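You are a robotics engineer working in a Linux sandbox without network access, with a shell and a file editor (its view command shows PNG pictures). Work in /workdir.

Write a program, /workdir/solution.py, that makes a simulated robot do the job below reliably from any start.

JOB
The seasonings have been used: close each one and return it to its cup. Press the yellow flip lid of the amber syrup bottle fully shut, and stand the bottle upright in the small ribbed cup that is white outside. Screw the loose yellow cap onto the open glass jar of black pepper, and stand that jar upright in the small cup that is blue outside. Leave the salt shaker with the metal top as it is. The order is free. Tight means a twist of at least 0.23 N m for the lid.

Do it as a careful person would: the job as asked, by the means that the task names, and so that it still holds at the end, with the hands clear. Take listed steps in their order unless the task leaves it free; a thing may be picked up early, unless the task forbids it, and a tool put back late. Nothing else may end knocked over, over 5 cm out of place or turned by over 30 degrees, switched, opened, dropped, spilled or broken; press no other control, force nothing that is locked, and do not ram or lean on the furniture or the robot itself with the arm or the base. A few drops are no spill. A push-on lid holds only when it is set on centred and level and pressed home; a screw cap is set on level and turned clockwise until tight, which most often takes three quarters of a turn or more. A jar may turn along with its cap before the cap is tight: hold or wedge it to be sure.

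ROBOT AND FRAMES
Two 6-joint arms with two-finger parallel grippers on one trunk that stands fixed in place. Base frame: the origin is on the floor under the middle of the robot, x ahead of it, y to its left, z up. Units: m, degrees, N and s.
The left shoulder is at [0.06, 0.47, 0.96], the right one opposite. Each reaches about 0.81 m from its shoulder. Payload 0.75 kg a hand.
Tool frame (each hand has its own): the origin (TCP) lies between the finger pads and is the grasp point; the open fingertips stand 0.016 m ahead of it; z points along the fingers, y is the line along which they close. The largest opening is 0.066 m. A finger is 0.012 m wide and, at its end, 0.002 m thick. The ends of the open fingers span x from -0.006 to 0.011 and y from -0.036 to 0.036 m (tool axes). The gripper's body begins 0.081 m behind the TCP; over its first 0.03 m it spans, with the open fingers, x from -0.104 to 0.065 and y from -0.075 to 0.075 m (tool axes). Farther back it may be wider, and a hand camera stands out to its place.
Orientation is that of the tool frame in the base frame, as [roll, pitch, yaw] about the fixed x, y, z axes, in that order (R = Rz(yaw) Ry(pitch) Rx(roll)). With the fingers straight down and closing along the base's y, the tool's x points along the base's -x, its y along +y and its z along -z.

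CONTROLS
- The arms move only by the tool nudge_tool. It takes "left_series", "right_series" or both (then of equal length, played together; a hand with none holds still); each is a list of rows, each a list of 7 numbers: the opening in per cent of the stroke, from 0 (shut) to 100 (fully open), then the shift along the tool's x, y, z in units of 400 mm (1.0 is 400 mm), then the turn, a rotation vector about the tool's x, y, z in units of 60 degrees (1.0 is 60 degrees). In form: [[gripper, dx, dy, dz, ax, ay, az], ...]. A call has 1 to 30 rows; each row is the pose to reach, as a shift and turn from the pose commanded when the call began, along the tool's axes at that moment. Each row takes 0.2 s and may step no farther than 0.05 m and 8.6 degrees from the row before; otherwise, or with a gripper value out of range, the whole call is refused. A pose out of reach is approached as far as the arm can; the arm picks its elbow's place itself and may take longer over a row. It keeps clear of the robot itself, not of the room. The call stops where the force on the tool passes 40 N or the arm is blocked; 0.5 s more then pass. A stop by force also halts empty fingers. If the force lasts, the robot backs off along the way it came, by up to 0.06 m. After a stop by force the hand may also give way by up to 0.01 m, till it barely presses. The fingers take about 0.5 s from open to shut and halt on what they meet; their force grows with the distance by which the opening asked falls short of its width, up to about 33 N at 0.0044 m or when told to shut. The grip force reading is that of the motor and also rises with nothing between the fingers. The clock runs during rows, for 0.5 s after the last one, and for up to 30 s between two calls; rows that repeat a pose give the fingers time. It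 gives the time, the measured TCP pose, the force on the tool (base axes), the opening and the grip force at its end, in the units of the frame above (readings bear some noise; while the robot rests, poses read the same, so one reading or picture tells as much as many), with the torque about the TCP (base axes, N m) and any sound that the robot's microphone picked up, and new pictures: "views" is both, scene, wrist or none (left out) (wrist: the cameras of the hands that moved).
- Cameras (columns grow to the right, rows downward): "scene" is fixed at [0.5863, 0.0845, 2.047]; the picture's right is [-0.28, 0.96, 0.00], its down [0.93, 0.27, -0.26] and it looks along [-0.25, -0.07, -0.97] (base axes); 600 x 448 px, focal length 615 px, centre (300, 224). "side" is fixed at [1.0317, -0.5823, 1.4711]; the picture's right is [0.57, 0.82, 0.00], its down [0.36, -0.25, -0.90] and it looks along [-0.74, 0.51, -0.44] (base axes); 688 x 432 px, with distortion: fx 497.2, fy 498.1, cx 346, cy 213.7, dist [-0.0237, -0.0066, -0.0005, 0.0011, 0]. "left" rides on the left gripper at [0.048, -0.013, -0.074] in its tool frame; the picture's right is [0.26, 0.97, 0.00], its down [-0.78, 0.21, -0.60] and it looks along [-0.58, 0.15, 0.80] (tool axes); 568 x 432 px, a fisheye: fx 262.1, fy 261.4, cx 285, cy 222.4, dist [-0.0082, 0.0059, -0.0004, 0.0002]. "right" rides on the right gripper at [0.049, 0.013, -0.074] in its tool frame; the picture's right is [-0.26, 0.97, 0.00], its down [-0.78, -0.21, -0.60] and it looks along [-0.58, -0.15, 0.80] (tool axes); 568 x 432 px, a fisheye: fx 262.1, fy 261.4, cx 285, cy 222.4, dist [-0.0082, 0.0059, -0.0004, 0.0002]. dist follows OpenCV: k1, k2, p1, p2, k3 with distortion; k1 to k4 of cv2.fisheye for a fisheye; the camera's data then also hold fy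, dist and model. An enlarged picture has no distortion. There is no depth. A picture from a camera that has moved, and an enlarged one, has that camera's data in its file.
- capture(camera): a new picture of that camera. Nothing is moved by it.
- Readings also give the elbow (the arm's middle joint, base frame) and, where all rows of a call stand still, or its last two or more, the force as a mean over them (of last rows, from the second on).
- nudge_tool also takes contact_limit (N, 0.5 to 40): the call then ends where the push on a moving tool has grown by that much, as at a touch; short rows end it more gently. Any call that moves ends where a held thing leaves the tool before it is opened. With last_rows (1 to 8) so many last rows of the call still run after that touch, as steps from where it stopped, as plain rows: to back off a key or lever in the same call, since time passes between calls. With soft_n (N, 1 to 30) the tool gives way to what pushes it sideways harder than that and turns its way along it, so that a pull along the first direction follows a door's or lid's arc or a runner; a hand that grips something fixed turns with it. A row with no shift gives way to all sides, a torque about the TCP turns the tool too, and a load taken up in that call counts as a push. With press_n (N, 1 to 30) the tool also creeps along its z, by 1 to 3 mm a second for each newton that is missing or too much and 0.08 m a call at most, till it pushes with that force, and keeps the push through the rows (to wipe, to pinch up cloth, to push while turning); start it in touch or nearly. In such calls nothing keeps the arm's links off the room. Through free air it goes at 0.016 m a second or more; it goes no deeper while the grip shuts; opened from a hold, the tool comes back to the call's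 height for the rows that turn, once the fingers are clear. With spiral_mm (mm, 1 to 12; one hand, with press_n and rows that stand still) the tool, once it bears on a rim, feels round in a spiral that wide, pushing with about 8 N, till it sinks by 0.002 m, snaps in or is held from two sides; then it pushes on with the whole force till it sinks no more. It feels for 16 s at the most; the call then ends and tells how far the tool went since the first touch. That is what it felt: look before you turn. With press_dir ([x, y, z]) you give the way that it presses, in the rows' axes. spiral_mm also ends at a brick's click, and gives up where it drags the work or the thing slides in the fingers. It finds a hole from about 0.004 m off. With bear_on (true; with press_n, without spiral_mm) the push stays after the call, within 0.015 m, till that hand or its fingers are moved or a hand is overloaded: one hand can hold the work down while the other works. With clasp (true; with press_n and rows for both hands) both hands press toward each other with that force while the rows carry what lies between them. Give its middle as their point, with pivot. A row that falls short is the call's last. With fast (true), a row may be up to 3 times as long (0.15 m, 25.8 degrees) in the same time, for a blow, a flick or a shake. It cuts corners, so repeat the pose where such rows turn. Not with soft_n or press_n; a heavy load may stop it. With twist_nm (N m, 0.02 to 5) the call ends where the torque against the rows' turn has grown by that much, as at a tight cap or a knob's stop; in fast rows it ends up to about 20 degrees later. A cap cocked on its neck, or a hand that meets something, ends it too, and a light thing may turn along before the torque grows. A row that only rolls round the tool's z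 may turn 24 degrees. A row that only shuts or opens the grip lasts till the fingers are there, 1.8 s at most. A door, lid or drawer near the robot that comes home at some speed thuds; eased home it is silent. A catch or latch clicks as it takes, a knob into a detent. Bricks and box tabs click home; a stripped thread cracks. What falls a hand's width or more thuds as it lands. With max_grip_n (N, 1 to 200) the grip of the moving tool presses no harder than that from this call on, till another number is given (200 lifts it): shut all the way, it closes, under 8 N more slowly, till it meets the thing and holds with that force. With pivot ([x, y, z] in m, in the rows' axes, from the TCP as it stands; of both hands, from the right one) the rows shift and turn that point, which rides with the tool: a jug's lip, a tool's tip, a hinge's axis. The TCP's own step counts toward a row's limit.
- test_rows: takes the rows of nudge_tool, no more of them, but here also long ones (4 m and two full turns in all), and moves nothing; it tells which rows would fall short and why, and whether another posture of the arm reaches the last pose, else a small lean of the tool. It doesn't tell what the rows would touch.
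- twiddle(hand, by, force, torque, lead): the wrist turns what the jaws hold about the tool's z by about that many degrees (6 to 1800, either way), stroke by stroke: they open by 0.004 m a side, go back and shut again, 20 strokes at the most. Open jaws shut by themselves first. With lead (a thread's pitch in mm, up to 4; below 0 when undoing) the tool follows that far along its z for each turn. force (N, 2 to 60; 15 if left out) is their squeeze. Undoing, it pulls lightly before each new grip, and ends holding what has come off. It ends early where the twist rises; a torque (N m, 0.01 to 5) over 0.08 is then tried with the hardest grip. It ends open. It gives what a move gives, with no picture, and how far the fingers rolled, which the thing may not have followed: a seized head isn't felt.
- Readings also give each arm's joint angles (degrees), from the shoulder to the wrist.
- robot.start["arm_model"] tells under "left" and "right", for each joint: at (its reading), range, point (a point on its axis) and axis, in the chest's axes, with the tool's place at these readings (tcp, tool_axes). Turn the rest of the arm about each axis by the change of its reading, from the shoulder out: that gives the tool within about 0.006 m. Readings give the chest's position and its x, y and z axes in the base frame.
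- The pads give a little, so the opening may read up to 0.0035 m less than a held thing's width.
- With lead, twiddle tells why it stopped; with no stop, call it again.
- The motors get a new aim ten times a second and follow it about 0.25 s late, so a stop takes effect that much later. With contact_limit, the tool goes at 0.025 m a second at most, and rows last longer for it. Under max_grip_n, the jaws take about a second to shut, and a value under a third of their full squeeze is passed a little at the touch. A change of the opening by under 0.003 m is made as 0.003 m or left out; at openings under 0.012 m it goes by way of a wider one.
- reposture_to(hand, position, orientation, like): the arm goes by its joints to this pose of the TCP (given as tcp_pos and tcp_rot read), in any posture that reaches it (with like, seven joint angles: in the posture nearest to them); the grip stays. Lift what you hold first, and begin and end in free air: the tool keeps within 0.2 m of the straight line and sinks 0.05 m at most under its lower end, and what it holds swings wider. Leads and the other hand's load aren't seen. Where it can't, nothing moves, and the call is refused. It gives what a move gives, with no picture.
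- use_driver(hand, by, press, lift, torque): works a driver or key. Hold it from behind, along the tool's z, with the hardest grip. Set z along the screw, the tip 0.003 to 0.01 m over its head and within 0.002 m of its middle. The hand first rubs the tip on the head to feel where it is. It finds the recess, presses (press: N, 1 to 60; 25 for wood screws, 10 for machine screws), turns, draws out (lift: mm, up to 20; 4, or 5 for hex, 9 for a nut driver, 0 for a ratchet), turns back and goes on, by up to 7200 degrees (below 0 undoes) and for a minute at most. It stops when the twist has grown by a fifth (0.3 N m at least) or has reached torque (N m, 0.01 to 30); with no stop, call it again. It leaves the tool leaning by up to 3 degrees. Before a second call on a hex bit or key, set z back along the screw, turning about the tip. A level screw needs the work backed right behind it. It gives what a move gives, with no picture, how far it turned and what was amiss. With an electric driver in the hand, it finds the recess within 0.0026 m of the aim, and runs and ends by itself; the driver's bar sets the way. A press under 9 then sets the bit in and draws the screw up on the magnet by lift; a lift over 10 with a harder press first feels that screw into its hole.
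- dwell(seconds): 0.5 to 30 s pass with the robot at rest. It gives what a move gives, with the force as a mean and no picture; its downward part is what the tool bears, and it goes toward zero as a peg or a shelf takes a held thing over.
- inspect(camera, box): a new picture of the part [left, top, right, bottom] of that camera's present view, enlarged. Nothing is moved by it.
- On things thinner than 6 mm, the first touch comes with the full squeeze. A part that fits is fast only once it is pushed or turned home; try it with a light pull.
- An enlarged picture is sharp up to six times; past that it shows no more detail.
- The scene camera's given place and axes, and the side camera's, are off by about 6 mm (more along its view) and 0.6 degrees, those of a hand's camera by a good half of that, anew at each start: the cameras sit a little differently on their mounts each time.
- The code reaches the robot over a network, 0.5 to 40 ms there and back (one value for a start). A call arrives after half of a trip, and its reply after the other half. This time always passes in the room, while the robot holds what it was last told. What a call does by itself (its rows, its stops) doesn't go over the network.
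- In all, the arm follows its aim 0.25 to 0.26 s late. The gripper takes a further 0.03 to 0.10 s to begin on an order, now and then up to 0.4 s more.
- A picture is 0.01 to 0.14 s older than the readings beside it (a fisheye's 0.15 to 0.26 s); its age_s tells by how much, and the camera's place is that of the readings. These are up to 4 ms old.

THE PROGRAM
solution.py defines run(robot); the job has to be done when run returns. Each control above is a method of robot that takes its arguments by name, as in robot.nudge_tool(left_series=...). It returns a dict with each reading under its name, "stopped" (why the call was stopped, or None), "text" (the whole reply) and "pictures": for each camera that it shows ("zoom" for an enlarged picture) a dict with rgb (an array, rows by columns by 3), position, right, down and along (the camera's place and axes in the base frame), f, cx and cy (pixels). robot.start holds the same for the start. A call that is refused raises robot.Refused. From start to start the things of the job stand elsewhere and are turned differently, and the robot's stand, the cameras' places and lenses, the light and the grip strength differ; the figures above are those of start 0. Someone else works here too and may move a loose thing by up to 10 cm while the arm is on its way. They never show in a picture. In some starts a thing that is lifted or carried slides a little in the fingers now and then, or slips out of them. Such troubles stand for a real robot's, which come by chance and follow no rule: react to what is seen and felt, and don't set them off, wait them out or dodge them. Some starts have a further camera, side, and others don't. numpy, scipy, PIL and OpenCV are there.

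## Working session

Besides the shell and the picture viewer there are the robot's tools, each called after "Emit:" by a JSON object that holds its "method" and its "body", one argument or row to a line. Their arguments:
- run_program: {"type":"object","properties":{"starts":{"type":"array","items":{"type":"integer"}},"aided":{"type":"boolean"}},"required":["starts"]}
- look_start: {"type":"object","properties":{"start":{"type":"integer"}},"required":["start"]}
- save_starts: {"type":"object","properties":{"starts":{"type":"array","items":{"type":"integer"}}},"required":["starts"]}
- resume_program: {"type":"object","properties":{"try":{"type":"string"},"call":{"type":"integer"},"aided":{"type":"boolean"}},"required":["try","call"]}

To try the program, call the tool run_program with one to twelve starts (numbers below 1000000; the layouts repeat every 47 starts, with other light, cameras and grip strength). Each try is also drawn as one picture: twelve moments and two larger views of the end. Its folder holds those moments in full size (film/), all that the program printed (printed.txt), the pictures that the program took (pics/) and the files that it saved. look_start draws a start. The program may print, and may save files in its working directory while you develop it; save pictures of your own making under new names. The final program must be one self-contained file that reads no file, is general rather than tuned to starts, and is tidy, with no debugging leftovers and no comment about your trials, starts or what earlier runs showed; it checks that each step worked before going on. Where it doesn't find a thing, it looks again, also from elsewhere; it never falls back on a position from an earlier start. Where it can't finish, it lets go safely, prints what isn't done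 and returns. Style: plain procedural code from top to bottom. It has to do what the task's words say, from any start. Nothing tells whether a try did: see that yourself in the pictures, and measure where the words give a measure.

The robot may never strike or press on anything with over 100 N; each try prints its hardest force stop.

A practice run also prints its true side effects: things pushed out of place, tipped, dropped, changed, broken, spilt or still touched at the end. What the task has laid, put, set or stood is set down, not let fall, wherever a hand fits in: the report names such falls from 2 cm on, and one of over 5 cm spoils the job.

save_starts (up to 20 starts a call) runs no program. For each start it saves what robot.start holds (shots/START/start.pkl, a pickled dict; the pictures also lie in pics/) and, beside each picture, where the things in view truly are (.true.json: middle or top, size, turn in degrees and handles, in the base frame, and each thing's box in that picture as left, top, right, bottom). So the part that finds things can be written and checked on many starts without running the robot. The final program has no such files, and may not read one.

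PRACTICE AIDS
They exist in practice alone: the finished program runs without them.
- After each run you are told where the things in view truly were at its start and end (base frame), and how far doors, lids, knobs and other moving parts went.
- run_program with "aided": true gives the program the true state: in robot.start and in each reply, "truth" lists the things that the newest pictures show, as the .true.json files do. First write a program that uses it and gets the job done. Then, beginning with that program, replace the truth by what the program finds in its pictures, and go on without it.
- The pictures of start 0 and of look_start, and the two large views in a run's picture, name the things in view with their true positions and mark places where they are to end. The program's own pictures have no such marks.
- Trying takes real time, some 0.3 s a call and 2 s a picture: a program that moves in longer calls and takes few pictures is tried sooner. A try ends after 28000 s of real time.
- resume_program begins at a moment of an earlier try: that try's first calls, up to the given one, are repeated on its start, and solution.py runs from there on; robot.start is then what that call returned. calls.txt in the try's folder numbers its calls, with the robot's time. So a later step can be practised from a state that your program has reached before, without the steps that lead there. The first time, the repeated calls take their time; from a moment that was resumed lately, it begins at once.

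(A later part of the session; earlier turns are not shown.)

View /tmp/a.jpg

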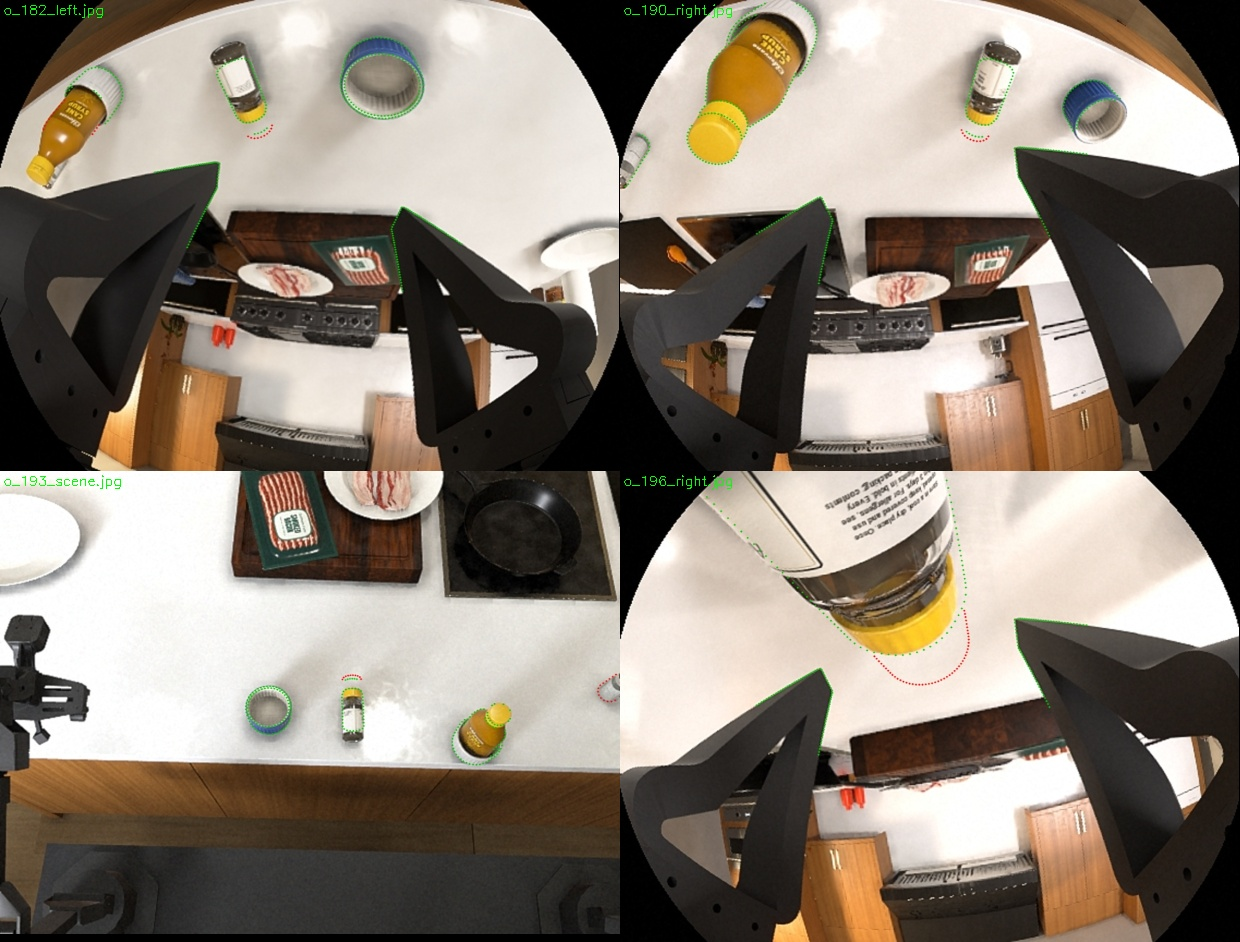

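```bash
cd /workdir; ls; wc -l src/*; cat dev/build.sh; cat dev/exp.py; cat src/a_model.py
```

```text
dev
pics
runs
shots
solution.py
src
start0
  290 src/a_model.py
  421 src/b_vision.py
  279 src/c_motion.py
  106 src/d_task.py
   74 src/e_lid.py
  326 src/f_carry.py
  139 src/g_cap.py
   65 src/h_run.py
 1700 total
#!/bin/bash
cd /workdir; cat src/[a-z]_*.py > dev/sol.py
import harness,sol
from sol import *
def f(robot):
    harness.restore(robot,'/workdir/runs/023_start15/cp_jar_161.pkl'); harness.H['n']=175
    forget('jar')
    survey()
    harness.checkpoint('lying_%d'%harness.H['n'])
    stow('jar')
"""Shut the syrup bottle, cap the pepper jar, and stand each in its cup.

One Kalman filter holds the poses of the things together with the errors of the arms and cameras;
it is fed with the outlines of the things in every picture. The arms are steered in the true poses
that the filter gives, and every step is checked in a picture or by feel before the next begins.
"""
import cv2
import numpy as np
from scipy.ndimage import maximum_filter1d
from scipy.spatial.transform import Rotation

DEG = np.pi / 180
UP = np.array([0.0, 0.0, 1.0])
SIDE = {'left': 1, 'right': -1}
OTHER = {'left': 'right', 'right': 'left'}
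COUNTER = 0.915
STROKE = 0.066

world = {}


# ---------------------------------------------------------------- geometry

def turn(axis, angle):
    """Rotation about the x, y or z axis (0, 1, 2)."""
    matrix = np.eye(3)
    i, j = (axis + 1) % 3, (axis + 2) % 3
    matrix[i, i] = matrix[j, j] = np.cos(angle)
    matrix[j, i] = np.sin(angle)
    matrix[i, j] = -matrix[j, i]
    return matrix


def frame(position=(0, 0, 0), rotation=None):
    pose = np.eye(4)
    pose[:3, 3] = position
    if rotation is not None:
        pose[:3, :3] = rotation
    return pose


def twist(vector):
    """The pose given by a shift and a rotation vector."""
    return frame(vector[:3], cv2.Rodrigues(np.array(vector[3:], float))[0])


def untwist(pose):
    return np.r_[pose[:3, 3], Rotation.from_matrix(pose[:3, :3]).as_rotvec()]


def inverse(pose):
    return frame(-pose[:3, :3].T @ pose[:3, 3], pose[:3, :3].T)


def apply(pose, points):
    return np.asarray(points) @ pose[:3, :3].T + pose[:3, 3]


def shifted(pose, shift):
    return frame(pose[:3, 3] + shift, pose[:3, :3])


def unit(vectors):
    return vectors / (np.linalg.norm(vectors, axis=-1, keepdims=True) + 1e-12)


def apart(one, other):
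    """The level distance between two places."""
    return np.hypot(one[0] - other[0], one[1] - other[1])


def wrap(angle):
    return (angle + np.pi) % (2 * np.pi) - np.pi


def ramp(value, zero, one):
    return np.clip((value - zero) / (one - zero), 0, 1)


# ---------------------------------------------------------------- shapes

def rings(*sections, centre=(0, 0)):
    """Points of a convex solid from sections (height, radius[, other radius, squareness]) in mm."""
    angle = np.arange(40) * np.pi / 20
    round_ = np.c_[np.cos(angle), np.sin(angle)]
    points = []
    for height, radius, *rest in sections:
        other, squareness = rest or (radius, 2)
        flat = np.sign(round_) * abs(round_) ** (2 / squareness) * (radius, other) + centre
        points.append(np.c_[flat, np.full(len(flat), height)])
    return np.vstack(points) / 1000


def finger(sign, opening, sections):
    """Points of a finger piece in the tool's frame from sections (z, x from, x to, y from, y to) in mm."""
    corners = np.array([(x, sign * y, z) for z, *span in sections for x in span[:2] for y in span[2:]]) / 1000
    return corners + (0, sign * opening / 2, 0)


FINGER = ((16.8, -1.7, 8.2, 0.1, 1.6), (-30, -17.1, 18.5, 3.9, 3.9), (-30, -14, 17.5, 22.4, 22.4))
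FINGER_ROOT = ((-22, -17, 22, 2, 22), (-36, -25, 32, 0, 32), (-62, -27, 28, 0, 42))
CUP = [rings((0, 41.4), (3, 42.8), (38, 44), (43, 44.8), (45, 44.5), (46, 43)), rings((44.8, 40.8))]
HINGE = np.array([0, 0.019, 0.167])
RIM, SEAT, CUP_FLOOR = 0.1, 0.089, 0.008
CUP_OF = {'bottle': 'white cup', 'jar': 'blue cup'}

# The convex parts of each thing; a single ring is the inner edge of a mouth.
PARTS = {
    'bottle': [rings((0, 32, 19, 2.6), (5, 36, 23, 2.6), (100, 36, 23, 2.6), (109, 34, 22, 2.6), (152, 15.3)),
               rings((153, 19), (165, 19))],
    'lid': [rings((0, 19), (8, 19), (9.5, 17.5), centre=(0, -19.5))],
    'blue cup': CUP,
    'cap': [rings((0, 19.2), (16, 19.1), (17.8, 17.9))],
    'jar': [rings((0.5, 19.3), (3, 21), (70, 21), (78, 18)), rings((80, 17), (99.7, 17))],
    'white cup': CUP,
    'shaker': [rings((0, 19), (4, 21), (62, 17.5), (76, 16.3), (84, 11), (88, 3))],
}

# Points of each thing that show a colour, with the shares of that colour that count for nothing and in full.
LOOKS = {
    'bottle': [('amber', rings((10, 24, 13, 2), (95, 24, 13, 2), (125, 14))[::8], 0.35, 0.75)],
    'lid': [('yellow', rings((5, 11), centre=(0, -19.5))[::4], 0.3, 0.8)],
    'blue cup': [('blue', rings((30, 44))[::2], 0.05, 0.22)],
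    'cap': [('yellow', rings((10, 12))[::4], 0.4, 0.85)],
    'jar': [('dark', rings((62, 10), (68, 6))[::5], 0.25, 0.7)],
    'white cup': [('white', rings((30, 43))[::2], 0.6, 0.9)],
    'shaker': [('white', rings((15, 10), (35, 9))[::5], 0.4, 0.8), ('dark', rings((78, 4), (76, 9))[::5], 0.0, 0.2)],
}
# The score from which a thing counts as seen, and how far its outline may be off its model (mm).
CONVINCING = {'bottle': 0.4, 'lid': 0.35, 'cap': 0.5, 'blue cup': 0.45, 'white cup': 0.4, 'jar': 0.28, 'shaker': 0.28}
ROUGHNESS = {'bottle': 0.8, 'lid': 0.5, 'cap': 0.25, 'blue cup': 0.4, 'white cup': 0.4, 'jar': 0.7, 'shaker': 1.0}


# ---------------------------------------------------------------- arms

SIGNS = {hand: np.array([-side, 1, 1, -side, 1, -side]) for hand, side in SIDE.items()}
UPPER_ARM = np.array([0.06, 0, 0.3])
FOREARM, WRIST = 0.3, 0.2
LIMITS = np.array([[-170, -100, 16, -170, -101, -172], [170, 67, 174, 170, 122, 172]]) * DEG


def shoulder(hand):
    return np.array([0.06, 0.47 * SIDE[hand], 0.96])


def forward(hand, joints):
    """The tool's pose at these six joint angles."""
    waist = turn(2, joints[0])
    forearm = waist @ turn(1, joints[1] + joints[2])
    tool = forearm @ turn(2, joints[3]) @ turn(1, joints[4]) @ turn(2, joints[5])
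    wrist = shoulder(hand) + waist @ turn(1, joints[1]) @ UPPER_ARM + FOREARM * forearm[:, 2]
    return frame(wrist + WRIST * tool[:, 2], tool)


def backward(hand, pose, near=np.zeros(6)):
    """The joint angles for a tool pose, with the wrist nearest to the given ones; None out of reach."""
    wrist = pose[:3, 3] - WRIST * pose[:3, 2] - shoulder(hand)
    upper, offset = np.linalg.norm(UPPER_ARM), np.arctan2(UPPER_ARM[0], UPPER_ARM[2])
    cosine = (wrist @ wrist - upper ** 2 - FOREARM ** 2) / (2 * upper * FOREARM)
    if abs(cosine) > 1:
        return None
    elbow = np.arccos(cosine)
    lean = np.arctan2(np.hypot(*wrist[:2]), wrist[2]) - np.arctan2(FOREARM * np.sin(elbow), upper + FOREARM * cosine)
    waist = np.arctan2(wrist[1], wrist[0])
    rest = (turn(2, waist) @ turn(1, lean + elbow)).T @ pose[:3, :3]
    roll = near[3] + wrap(2 * (np.arctan2(rest[1, 2], rest[0, 2]) - near[3])) / 2
    rest = turn(2, -roll) @ rest
    spin = near[5] + wrap(np.arctan2(rest[1, 0], rest[1, 1]) - near[5])
    return np.array([waist, lean - offset, elbow + offset, roll, np.arctan2(rest[0, 2], rest[2, 2]), spin])


def read_pose(reading, hand):
    return frame(reading[hand + '_tcp_pos'], Rotation.from_euler('xyz', reading[hand + '_tcp_rot'], degrees=True).as_matrix())


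def read_joints(reading, hand):
    return np.delete(reading[hand + '_joint angles'], 2) * DEG * SIGNS[hand]


def hand_balls():
    """Balls (x, y, z, radius, share of the opening in y) that cover a hand, in its tool frame."""
    finger = [(0, 3, 11, 6), (0, 6, 0, 10), (0, 9, -14, 15), (-9, 14, -34, 19), (12, 14, -34, 19), (0, 22, -56, 27)]
    body = [(0, -52, -80, 27), (0, -18, -80, 27), (0, 18, -80, 27), (0, 52, -80, 27), (48, -8, -76, 18), (48, 8, -76, 18),
            (-82, 0, -110, 30), (-45, 0, -112, 24), (-12, 0, -115, 36), (-8, 0, -155, 38), (0, 0, -200, 40)]
    balls = [(x, sign * y, z, r, sign * 500) for x, y, z, r in finger for sign in (1, -1)]
    return np.array(balls + [(*ball, 0) for ball in body]) / 1000


HAND_BALLS = hand_balls()


def arm_balls(hand, joints, opening):
    """Centres and radii of balls that cover the hand and its arm at these true joint angles."""
    tool = forward(hand, joints)
    centres = apply(tool, HAND_BALLS[:, :3] + np.outer(HAND_BALLS[:, 4] * opening, (0, 1, 0)))
    elbow = shoulder(hand) + turn(2, joints[0]) @ turn(1, joints[1]) @ UPPER_ARM
    links = np.r_[np.linspace(centres[-1], elbow, 7)[1:], np.linspace(elbow, shoulder(hand), 5)[1:]]
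    return np.r_[centres, links], np.r_[HAND_BALLS[:, 3], np.full(len(links), 0.042)]


# ---------------------------------------------------------------- the filter's state

def spread(metres, degrees):
    return np.r_[np.broadcast_to(metres, 3), np.broadcast_to(degrees, 3) * DEG]


# Blocks of six numbers each: the errors of cameras and arms, and the poses of the things.
ERRORS = {
    'scene': spread((0.007, 0.007, 0.014), 0.8), 'shot': spread(0.0006, 0.12),
    'left': spread(0.003, 0.35), 'left joints': np.array([1.5, 1.2, 1.2, 3.5, 2.5, 3.5]) * DEG, 'left foot': spread(0.007, 0.1),
    'right': spread(0.003, 0.35), 'right joints': np.array([1.5, 1.2, 1.2, 3.5, 2.5, 3.5]) * DEG, 'right foot': spread(0.007, 0.1),
}
BLOCK = {name: slice(6 * i, 6 * i + 6) for i, name in enumerate([*ERRORS, *PARTS])}


def begin(robot):
    start = robot.start
    world.update(robot=robot, reading=start, things={}, mount={}, done=set(), lost=set(), edge=0.26,
                 x=np.zeros(6 * len(BLOCK)), P=np.eye(6 * len(BLOCK)),
                 grip={hand: 100 for hand in SIDE}, slack={hand: -LAG for hand in SIDE})
    for name, sigma in ERRORS.items():
        reset_block(name, sigma)
    for hand in SIDE:
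        world['mount'][hand] = inverse(read_pose(start, hand)) @ camera_frame(start['pictures'][hand])


def reset_block(name, sigma):
    block = BLOCK[name]
    world['x'][block] = 0
    world['P'][block, :] = 0
    world['P'][:, block] = 0
    world['P'][block, block] = np.diag(np.square(sigma) + 1e-12)


def loosen(name, sigma):
    world['P'][BLOCK[name], BLOCK[name]] += np.diag(np.square(sigma))


def constrain(residual, sigma):
    """Update the filter with the knowledge that a function of its state is zero, give or take sigma."""
    x, covariance = world['x'], world['P']
    error = residual(x)
    rows = np.array([residual(x + 1e-6 * axis) - error for axis in np.eye(len(x))]).T / 1e-6
    gain = covariance @ rows.T @ np.linalg.inv(rows @ covariance @ rows.T + np.diag(np.square(sigma)))
    world['x'], world['P'] = x - gain @ error, covariance - gain @ rows @ covariance


def put_thing(name, pose, sigma, parent=None):
    """Enter a thing at a pose: in the room, or relative to the hand or thing that carries it."""
    world['things'][name] = {'base': pose, 'parent': parent}
    reset_block(name, sigma)


def width_of(hand):
    return world['reading'][hand + '_gripper_width']


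def arm_state(hand):
    return read_pose(world['reading'], hand), read_joints(world['reading'], hand), width_of(hand)


def pose_of(name, x=None, arms=None):
    """The true pose of a thing or of a hand's tool."""
    x = world['x'] if x is None else x
    if name in SIDE:
        pose, joints, _ = arms[name] if arms else arm_state(name)
        foot = frame(shoulder(name)) @ twist(x[BLOCK[name + ' foot']]) @ frame(-shoulder(name))
        return foot @ forward(name, joints + x[BLOCK[name + ' joints']]) @ inverse(forward(name, joints)) @ pose
    thing = world['things'][name]
    pose = thing['base'] @ twist(x[BLOCK[name]])
    return pose_of(thing['parent'], x, arms) @ pose if thing['parent'] else pose


def place_of(name):
    return pose_of(name)[:3, 3]


def lean_of(name):
    return np.arccos(min(pose_of(name)[2, 2], 1))


def lineage(name):
    """The thing and all that carry it."""
    parent = world['things'][name]['parent'] if name in world['things'] else None
    return [name] + (lineage(parent) if parent else [])


def riders(name):
    """The thing or hand's load and all that it carries."""
    return [other for other in world['things'] if name in lineage(other)]
```

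```bash
cd /workdir; cat src/b_vision.py
```

```text
# ---------------------------------------------------------------- pictures

def camera_frame(picture):
    axes = np.c_[picture['right'], picture['down'], picture['along']]
    return frame(picture['position'], Rotation.from_matrix(axes).as_matrix())


def camera_pose(view, x):
    name = view['camera']
    given = pose_of(name, x, view['arms']) @ twist(x[BLOCK['shot']]) @ world['mount'][name] if name in SIDE else view['frame']
    return given @ twist(x[BLOCK[name]])


def pixels(view, points):
    """Where points given in the camera's axes fall in the picture."""
    k = view.get('dist')
    if view.get('model') == 'fisheye':
        off = np.hypot(points[..., 0], points[..., 1]) + 1e-9
        angle = np.arctan2(off, points[..., 2])
        square = np.minimum(angle * angle, 3)
        scale = angle * (1 + square * (k[0] + square * (k[1] + square * (k[2] + square * k[3])))) / off
        u, v = points[..., 0] * scale, points[..., 1] * scale
    else:
        depth = np.maximum(points[..., 2], 1e-3)
        u, v = points[..., 0] / depth, points[..., 1] / depth
        if k is not None:
            square = np.minimum(u * u + v * v, 2)
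            scale = 1 + square * (k[0] + square * (k[1] + square * k[4]))
            u, v = (u * scale + 2 * k[2] * u * v + k[3] * (square + 2 * u * u),
                    v * scale + 2 * k[3] * u * v + k[2] * (square + 2 * v * v))
    return np.stack([view['cx'] + view['f'] * u, view['cy'] + view.get('fy', view['f']) * v], -1)


def make_view(camera, picture):
    """A picture with its edges, its colours and the arms' state when it was taken."""
    view = dict(picture, camera=camera, frame=camera_frame(picture), arms={hand: arm_state(hand) for hand in SIDE})
    if camera in SIDE and picture.get('model') == 'fisheye':
        view['arms'][camera] = (view['frame'] @ inverse(world['mount'][camera]), *view['arms'][camera][1:])
    image = cv2.GaussianBlur(picture['rgb'].astype(np.float32) / 255, (0, 0), 0.7)
    grey = image[::4, ::4].reshape(-1, 3)
    grey = grey[grey.min(1) >= 0.75 * grey.max(1)]
    white = np.median(grey[grey.sum(1) >= np.percentile(grey.sum(1), 75)], axis=0) + 1e-3
    image = np.clip(image / white * 0.85, 0, 1).astype(np.float32)
    lab = cv2.cvtColor(image, cv2.COLOR_RGB2Lab) * np.float32([0.8, 1.2, 1.2])
    view['slopes'] = cv2.Sobel(lab, cv2.CV_32F, 1, 0) / 8, cv2.Sobel(lab, cv2.CV_32F, 0, 1) / 8
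    xx, xy, yy = (np.einsum('ijk,ijk->ij', view['slopes'][a], view['slopes'][b]) for a, b in ((0, 0), (0, 1), (1, 1)))
    strength = np.sqrt(np.hypot(xx - yy, 2 * xy))
    strength = strength ** 2 / (strength ** 2 + 1.0 ** 2)
    direction = np.arctan2(2 * xy, xx - yy)
    layers = [strength * ramp(np.cos(direction - k * np.pi / 8), 0.6, 0.95) for k in range(16)]
    view['edges'] = np.stack([cv2.GaussianBlur(layer.astype(np.float32), (0, 0), 0.8) for layer in layers])
    hue, saturation, value = cv2.split(cv2.cvtColor(image, cv2.COLOR_RGB2HSV))
    strong = ramp(saturation, 0.2, 0.45) * ramp(value, 0.15, 0.3) * ramp(hue, 75, 65)
    view['amber'], view['yellow'] = strong * ramp(hue, 18, 26), strong * ramp(hue, 35, 41)
    view['blue'] = cv2.dilate(ramp(abs(hue - 222), 35, 22) * ramp(saturation, 0.1, 0.28) * ramp(value, 0.1, 0.2), np.ones((3, 3)))
    view['dark'] = ramp(value, 0.6, 0.35) * (1 - view['blue'] * ramp(saturation, 0.3, 0.5))
    view['white'] = ramp(value, 0.3, 0.5) * ramp(saturation, 0.35, 0.2) * (1 - view['blue'])
    view['rim'] = np.ones(value.shape, bool)
    rows, columns = np.indices(value.shape)
    inner = (slice(3, -3), slice(3, -3))
    view['rim'][inner] = (np.hypot(columns - view['cx'], rows - view['cy']) > 1.1 * view['f'])[inner] & (view.get('model') == 'fisheye')
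    return view


def sample(image, places, *layer):
    column = np.clip(np.rint(places[..., 0]).astype(np.int32), 0, image.shape[-1] - 1)
    row = np.clip(np.rint(places[..., 1]).astype(np.int32), 0, image.shape[-2] - 1)
    return image[(*layer, row, column)]


def outline(view, points, count=None):
    """Points spread along the outline of a convex solid that is given in the camera's axes."""
    axis = unit(points.mean(0))
    across = unit(np.cross(axis, (0.6, 0.8, 0.01)))
    flat = points @ np.c_[across, np.cross(axis, across)] / np.maximum(points @ axis, 1e-3)[:, None]
    hull = cv2.convexHull(np.float32(flat * 1000), returnPoints=False)[:, 0]
    hull = np.r_[hull, hull[0]]
    length = np.r_[0, np.cumsum(np.linalg.norm(np.diff(flat[hull], axis=0), axis=1))]
    count = count or int(np.clip(length[-1] * view['f'] / 3, 24, 120))
    stops = (np.arange(count) + 0.5) * length[-1] / count
    return np.stack([np.interp(stops, length, points[hull, i]) for i in range(3)], 1)


def normals_of(places):
    along = unit(np.roll(places, -1, 0) - np.roll(places, 1, 0))
    normals = np.c_[along[:, 1], -along[:, 0]]
    return normals * np.sign(np.sum(normals * (places - places.mean(0))))


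def cover(view, depth, points, margin):
    """Enter a solid, given in the camera's axes, into a map of the nearest distances."""
    if unit(points)[:, 2].max() > 0.3 and unit(points.mean(0))[2] > 0:
        mask = np.zeros(depth.shape, np.uint8)
        border = np.int32(np.clip(np.rint(pixels(view, outline(view, points, 60))), -9999, 9999))
        cv2.fillPoly(mask, [border], 1)
        cv2.polylines(mask, [border], True, 1, margin)
        np.minimum(depth, np.linalg.norm(points.mean(0)) - 0.01, out=depth, where=mask > 0)


def robot_depth(view, x):
    """How far from the camera the robot hides what lies behind it, pixel by pixel."""
    depth = np.where(view['rim'], 0, 9).astype(np.float32)
    to_camera = inverse(camera_pose(view, x))
    for hand, (_, joints, opening) in view['arms'].items():
        tool = to_camera @ pose_of(hand, x, view['arms'])
        for sign in (1, -1):
            for sections in (FINGER, FINGER_ROOT):
                cover(view, depth, apply(tool, finger(sign, opening, sections)), 7)
        if hand != view['camera']:
            centres, radii = arm_balls(hand, joints + x[BLOCK[hand + ' joints']], opening)
            centres = apply(to_camera, centres)
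            for centre, place, radius in list(zip(centres, pixels(view, centres), radii))[10:]:
                distance = np.linalg.norm(centre)
                if centre[2] > 0.3 * distance:
                    mask = cv2.circle(np.zeros(depth.shape, np.uint8), np.int32(place), int(view['f'] * radius / distance + 3), 1, -1)
                    np.minimum(depth, distance - radius, out=depth, where=mask > 0)
    return depth


def hiding(view, x, name):
    """The nearest distances of all that may hide this thing, or this hand's fingers."""
    depth = np.where(view['rim'], 0, 9).astype(np.float32) if name in SIDE else view['robot'].copy()
    for other in world['things']:
        if other != name and (name, other) != ('bottle', 'lid') or other == 'lid' != name:
            for points in solids_of(view, x, other):
                cover(view, depth, points, 3)
    return depth


# ---------------------------------------------------------------- matching outlines

def relative(view, x, name):
    return inverse(camera_pose(view, x)) @ pose_of(name, x, view['arms'])


def solids_of(view, x, name):
    pose = relative(view, x, name)
    return [apply(pose, points) for points in PARTS[name]]


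def sensitivity(view, x, name):
    """How a thing shifts and turns in the camera's axes with each number of the state."""
    blocks = {view['camera'], 'shot'}
    for link in lineage(name) + [view['camera']] * (view['camera'] in SIDE):
        blocks |= {link + ' joints', link + ' foot'} if link in SIDE else {link}
    undo = inverse(relative(view, x, name))
    change = np.zeros((6, len(x)))
    for block in blocks:
        for i in range(BLOCK[block].start, BLOCK[block].stop):
            moved = x.copy()
            moved[i] += 1e-6
            step = relative(view, moved, name) @ undo
            change[:, i] = np.r_[step[:3, 3], step[2, 1], step[0, 2], step[1, 0]] / 1e-6
    return change


def solid_marks(view, solids, count=None):
    """The outline points of solids that the others leave free, their normals in the picture, and their solids."""
    borders = [outline(view, points, count) for points in solids]
    places = [pixels(view, border) for border in borders]
    whole = [i for i, points in enumerate(solids) if len(points) != 40]
    marks = []
    for i, (border, place) in enumerate(zip(borders, places)):
        keep = np.ones(len(border), bool)
        for j in whole:
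            if j != i and i in whole and np.linalg.norm(solids[j].mean(0)) < np.linalg.norm(solids[i].mean(0)) + 0.01:
                polygon = np.float32(places[j])
                keep &= np.array([cv2.pointPolygonTest(polygon, point, True) < -1.5 for point in place.tolist()])
        marks.append((border[keep], normals_of(place)[keep], np.full(keep.sum(), i)))
    return [np.concatenate(column) for column in zip(*marks)]


def marks_of(view, x, name):
    """The marks of a thing, or of the tips of a hand's fingers."""
    if name in PARTS:
        return solid_marks(view, solids_of(view, x, name))
    pose = relative(view, x, name)
    marks = solid_marks(view, [apply(pose, finger(sign, view['arms'][name][2], FINGER)) for sign in (1, -1)], 160)
    keep = apply(inverse(pose), marks[0])[:, 2] > -0.008
    return [column[keep] for column in marks]


def pixel_slopes(view, points):
    """How points move in the picture as they shift and turn in the camera's axes: N x 2 x 6."""
    here = pixels(view, points)
    steps = [points + 1e-6 * axis for axis in np.eye(3)] + [points + 1e-6 * np.cross(axis, points) for axis in np.eye(3)]
    return np.stack([(pixels(view, step) - here) / 1e-6 for step in steps], 2)


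def match(view, looks, pose, marks, depth, slopes, steps):
    """For each step along the slopes: how well the picture shows the marks there, and the share that is in sight."""
    points, normals, _ = marks
    distances = np.linalg.norm(points, axis=1)
    moves = (np.float32(steps) @ np.float32(slopes.reshape(-1, steps.shape[1]).T)).reshape(len(steps), -1, 2)
    moved = np.float32(pixels(view, points)) + moves
    seen = (sample(depth, moved) > distances) & (points[:, 2] > 0.1 * distances)
    layer = np.rint(np.arctan2(normals[:, 1], normals[:, 0]) * 16 / np.pi).astype(int) % 16
    score = (sample(view['edges'], moved, layer) * seen).sum(1) / np.maximum(seen.sum(1), 0.4 * len(points))
    for colour, probes, low, high in looks:
        probes = apply(pose, probes)
        moved = np.float32(pixels(view, probes)) + moves.mean(1, keepdims=True)
        free = sample(depth, moved) > np.linalg.norm(probes, axis=1)
        score = score * ramp(((sample(view[colour], moved) * free).sum(1) + (low + high) / 2) / (free.sum(1) + 1), low, high)
    return score, seen.mean(1)


def search(view, name, x, covariance):
    """Seek a thing as far off as the filter allows: its score, its share in sight, and the filter with it found."""
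    marks = marks_of(view, x, name)
    depth = hiding(view, x, name)
    if len(marks[0]) < 12 or unit(marks[0])[:, 2].mean() < 0.35:
        return 0, 0, x, covariance
    change = sensitivity(view, x, name)
    values, vectors = np.linalg.eigh(covariance)
    root = vectors * np.sqrt(np.maximum(values, 0))
    slopes = pixel_slopes(view, marks[0])
    across = np.einsum('na,nak->nk', marks[1], slopes) @ change @ root / np.sqrt(len(slopes))
    sizes, modes = np.linalg.svd(across, full_matrices=False)[1:]
    modes = root @ modes[:4].T
    slopes = slopes @ change @ modes
    looks, pose = () if lineage(name)[-1] in SIDE else LOOKS[name], relative(view, x, name)
    in_sight = match(view, looks, pose, marks, depth, slopes, np.zeros((1, 4)))[1][0]
    if in_sight < 0.25:
        return 0, in_sight, x, covariance
    centre, spans = np.zeros(4), np.minimum(3.5 * sizes[:4], 80)
    for limits in ((40, 40, 1, 0), (5, 5, 5, 2), (2, 2, 2, 2)):
        counts = np.minimum(np.ceil(spans / 1.0 - 0.3), limits).astype(int)
        pitch = spans / np.maximum(counts, 1) * (counts > 0)
        steps = centre + np.stack(np.meshgrid(*[np.arange(-n, n + 1) for n in counts]), -1).reshape(-1, 4) * pitch / sizes[:4]
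        scores, shares = match(view, looks, pose, marks, depth, slopes, steps)
        best = np.argmax(scores * np.exp(-0.012 * np.sum(steps ** 2, 1)))
        centre = steps[best]
        spans = np.where(counts > 0, pitch * np.where(counts > 2, 2.0, 1.0), spans)
    known = sizes[:4] ** 2 / (sizes[:4] ** 2 + 0.7 ** 2)
    return scores[best], min(in_sight, shares[best]), x + modes @ centre, covariance - modes * known @ modes.T


def edge_offsets(view, places, normals):
    """The strength of edges across the outline at small offsets from it, peaks only."""
    offsets = np.arange(-4, 4.01, 0.25)
    probe = np.float32(places[:, None] + offsets[:, None] * normals[:, None])
    u, v = (cv2.remap(slope, probe[..., 0], probe[..., 1], cv2.INTER_CUBIC) for slope in view['slopes'])
    nu, nv = normals[:, 0, None, None], normals[:, 1, None, None]
    strength = np.maximum(np.linalg.norm(u * nu + v * nv, axis=2) - np.linalg.norm(u * nv - v * nu, axis=2), 0)
    strength[:, 1:-1] *= (strength[:, 1:-1] >= strength[:, :-2]) & (strength[:, 1:-1] > strength[:, 2:])
    strength[:, [0, -1]] = 0
    return offsets, strength ** 2 / (strength ** 2 + 1.5 ** 2) * strength ** 0.3


def refine(view, names, x):
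    """Update the filter with the outlines of these things, beginning at the state x."""
    changes = {name: sensitivity(view, x, name) for name in names}
    depths = {name: hiding(view, x, name) for name in names}
    for width in (1.8, 1.3, 1.0, 0.8, 0.8):
        information, pull = np.zeros_like(world['P']), np.zeros_like(x)
        for name in names:
            points, normals, _ = marks_of(view, x, name)
            places, distances = pixels(view, points), np.linalg.norm(points, axis=1)
            scale = view['f'] / distances.mean() / 1000
            offsets, strength = edge_offsets(view, places, normals)
            strength *= np.exp(-0.5 * (offsets / (width * max(1, 0.5 * scale))) ** 2) * (sample(depths[name], places) > distances)[:, None]
            total = strength.sum(1)
            blur = np.hypot(0.4, ROUGHNESS.get(name, 0.1) * scale)
            weights = np.diag(total / (total + 0.3) * 24 / len(points) / (1.5 * blur) ** 2)
            angles = np.arctan2(normals[:, 1], normals[:, 0])
            shared = blur * np.c_[0.8 * np.ones(len(points)), 0.5 * normals, 0.7 * np.cos(2 * angles), 0.7 * np.sin(2 * angles)]
            weighted = weights @ shared
            weights -= weighted @ np.linalg.solve(np.eye(5) + shared.T @ weighted, weighted.T)
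            rows = np.einsum('na,nak->nk', normals, pixel_slopes(view, points)) @ changes[name]
            information += rows.T @ weights @ rows
            pull += rows.T @ weights @ ((strength @ offsets) / (total + 1e-9))
            view.setdefault('marks', {})[name] = (places, normals, points, (strength @ offsets) / (total + 1e-9), total / (total + 0.3))
        covariance = np.linalg.solve(np.eye(len(x)) + world['P'] @ information, world['P'])
        x = world['x'] + covariance @ (pull + information @ (x - world['x']))
    world['x'], world['P'] = x, (covariance + covariance.T) / 2


def scan(view, name, solids, depth, spot, span):
    """The best score and pose of solids that stand on the bare counter near a spot."""
    to_camera = inverse(camera_pose(view, world['x']))
    middle = apply(to_camera @ spot, solids[0].mean(0))
    if unit(middle)[2] < 0.45 or not 0.09 < np.linalg.norm(middle) < 0.003 * view['f'] or sample(view['rim'], pixels(view, middle)):
        return 0, spot
    marks = solid_marks(view, [apply(to_camera @ spot, points) for points in solids], 36)
    slopes = pixel_slopes(view, marks[0])[:, :, :3] @ to_camera[:3, :2]
    counts = np.minimum(np.ceil(span * np.linalg.norm(slopes.mean(0), axis=0) / 1.3), 12).astype(int)
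    steps = np.stack(np.meshgrid(*[np.linspace(-span, span, 2 * n + 1) for n in counts]), -1).reshape(-1, 2)
    ground = ('white', rings((0, 1000 * BULK[name][0][0] + 10))[::3], 0.15, 0.35)
    scores, shares = match(view, LOOKS[name] + [ground], to_camera @ spot, marks, depth, slopes, steps)
    scores *= ramp(shares, 0.3, 0.7)
    return scores.max(), shifted(spot, (*steps[scores.argmax()], 0))


def lid_pose(opening):
    return frame(HINGE, turn(0, -opening))


def expected_lid():
    return lid_pose(0 if 'lid' in world['done'] else 80 * DEG)


def candidates(view, name, around):
    """The likeliest poses of a thing on the counter, all over it or around a place."""
    depth = hiding(view, world['x'], name)
    spots = [frame((x, y, COUNTER)) for x in np.arange(0.26, 0.75, 0.04) for y in np.arange(-0.68, 0.7, 0.04)
             if around is None or np.hypot(x - around[0], y - around[1]) < 0.15]
    shapes = [[points @ turn(2, yaw) for points in PARTS[name]] for yaw in np.arange(3 if name == 'bottle' else 1) * 60 * DEG]
    hits = sorted((scan(view, name, solids, depth, spot, 0.02) for spot in spots for solids in shapes), key=lambda hit: -hit[0])
    taken = [(place_of(other)[:2], 0.75 * (BULK[name][0][0] + BULK[other][0][0])) for other in world['things']
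             if other in BULK and name not in lineage(other) and other not in view['missed']]
    poses = []
    for score, pose in hits:
        if score > 0.4 * CONVINCING[name] and len(poses) < 2 and all(np.linalg.norm(pose[:2, 3] - place) > gap for place, gap in taken):
            taken.append((pose[:2, 3], 0.03))
            if name == 'bottle':
                lid = apply(expected_lid(), PARTS['lid'][0])
                turned = [pose @ frame(rotation=turn(2, yaw)) for yaw in np.arange(36) * 10 * DEG]
                pose = max((scan(view, name, PARTS[name] + [lid], depth, spot, 0.008) for spot in turned), key=lambda hit: hit[0])[1]
            poses.append(pose)
    return poses


def heel_of(name):
    """The point of its bottom edge on which a fallen thing rests."""
    return np.array([0, PARTS[name][0][:, 1].min(), 0])


def fallen_candidates(view, name):
    """The likeliest poses of a thing that has fallen: lying on the counter, or standing or leaning in its cup."""
    colour, probes = LOOKS[name][0][:2]
    heel, depth = heel_of(name), hiding(view, world['x'], name)
    grid = np.stack(np.meshgrid(np.arange(world['edge'], 0.74, 0.004), np.arange(-0.7, 0.7, 0.004), COUNTER - heel[1]), -1)[:, :, 0]
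    points = apply(inverse(camera_pose(view, world['x'])), grid)
    places = pixels(view, points)
    shown = cv2.blur(sample(view[colour], places) * (sample(depth, places) > np.linalg.norm(points, axis=2)), (7, 7))
    peaks = (shown > 0.4) & (shown == cv2.dilate(shown, np.ones((9, 9))))
    lying = frame(rotation=turn(0, 90 * DEG)) @ frame(-probes.mean(0) * UP)
    spots = [frame(point) @ frame(rotation=turn(2, yaw)) @ lying
             for point in grid[peaks][np.argsort(-shown[peaks])[:20]] for yaw in np.arange(30) * 12 * DEG]
    if CUP_OF.get(name) in world['things']:
        floor = place_of(CUP_OF[name]) + CUP_FLOOR * UP
        for yaw in np.arange(24) * 15 * DEG:
            spots.append(frame(floor, turn(2, yaw)))
            spots += [frame(floor, turn(2, yaw)) @ frame((0, 0.038 * np.tan(lean) - 0.041, 0), turn(0, lean)) @ frame(-heel)
                      for lean in np.array([18, 30, 42, 54]) * DEG]
    solids = PARTS[name] + [PARTS['cap'][0] + SEAT * UP] * (name == 'jar')
    hits = sorted((scan(view, name, solids, depth, spot, 0.016) for spot in spots), key=lambda hit: -hit[0])
    return [pose for score, pose in hits[:3] if score > 0.4 * CONVINCING[name]]


def stand(name, pose, doubt=0.008):
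    """Enter a thing as resting at about this pose, with what sits on it."""
    upward = pose[2, :3] ** 2
    put_thing(name, pose, spread(0.0002 + doubt * (1 - upward), 0.1 + 1000 * doubt * upward * (1, 1, name == 'bottle')))
    if name == 'jar' and 'cap on' in world['done'] and 'cap' not in world['things']:
        put_thing('cap', frame(SEAT * UP), spread((0.0005, 0.0005, 0.002), 1), 'jar')


def detect(views, name, around=None, fallen=False):
    """Seek a thing in these pictures and enter it where they agree that it is; tell whether they do."""
    before = dict(world['things']), world['x'].copy(), world['P'].copy()
    best = 0.06, None, None
    trials = [(view, pose) for view in views for pose in candidates(view, name, around) + (fallen_candidates(view, name) if fallen else [])]
    for view, pose in trials:
        stand(name, pose)
        results = [(CONVINCING[part], *search(each, part, world['x'], world['P'])[:2])
                   for each in views for part in riders(name) if part != 'lid']
        votes = sum((score - convincing - 0.05) * ramp(share, 0.45, 0.85) for convincing, score, share in results)
        views[-1]['notes'].append(f'?{name}@{pose[0, 3]:.2f},{pose[1, 3]:.2f},{np.arccos(min(pose[2,2],1))/DEG:.0f}={votes:.2f}')
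        if votes > best[0]:
            best = votes, view, pose
    world['things'], world['x'], world['P'] = before
    _, view, pose = best
    if view is None:
        return False
    stand(name, pose)
    x = search(view, name, world['x'], world['P'])[2]
    loosen(name, spread(0.1 * (pose[2, :3] ** 2 < 0.01), 0))
    if name == 'bottle' and 'lid' not in world['things']:
        put_thing('lid', expected_lid(), spread(0.0002, (4, 0.1, 0.1)), 'bottle')
    refine(view, riders(name), x)
    return True


def track(view, names):
    """Seek the things one after the other; give the scores of those found, those missed, and the state."""
    x, covariance, found, missed = world['x'], world['P'], {}, []
    notes = []
    for name in names:
        score, share, *filtered = search(view, name, x, covariance)
        if share > 0.25:
            notes.append(f'{name} {score:.2f}/{share:.1f}')
        if score > CONVINCING.get(name, 0.5):
            found[name] = score * share
            x, covariance = filtered
        elif share > 0.6:
            missed.append(name)
    return found, missed, x, notes


def take_up(view):
    """Make ready to match things in this picture."""
    reset_block('shot', ERRORS['shot'])
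    view['robot'] = robot_depth(view, world['x'])
    return view


def observe(view):
    """Update the filter with the known things in a picture."""
    take_up(view)
    names, tries = [name for name in PARTS if name in world['things']], []
    for first in range(max(len(names), 1)):
        tries.append(track(view, [view['camera']] * (view['camera'] in SIDE) + names[first:] + names[:first]))
        if not tries[-1][1]:
            break
    view['found'], view['missed'], x, view['notes'] = max(tries, key=lambda result: sum(result[0].values()))
    refine(view, list(view['found']), x)
    view['robot'] = robot_depth(view, world['x'])
    return view
```

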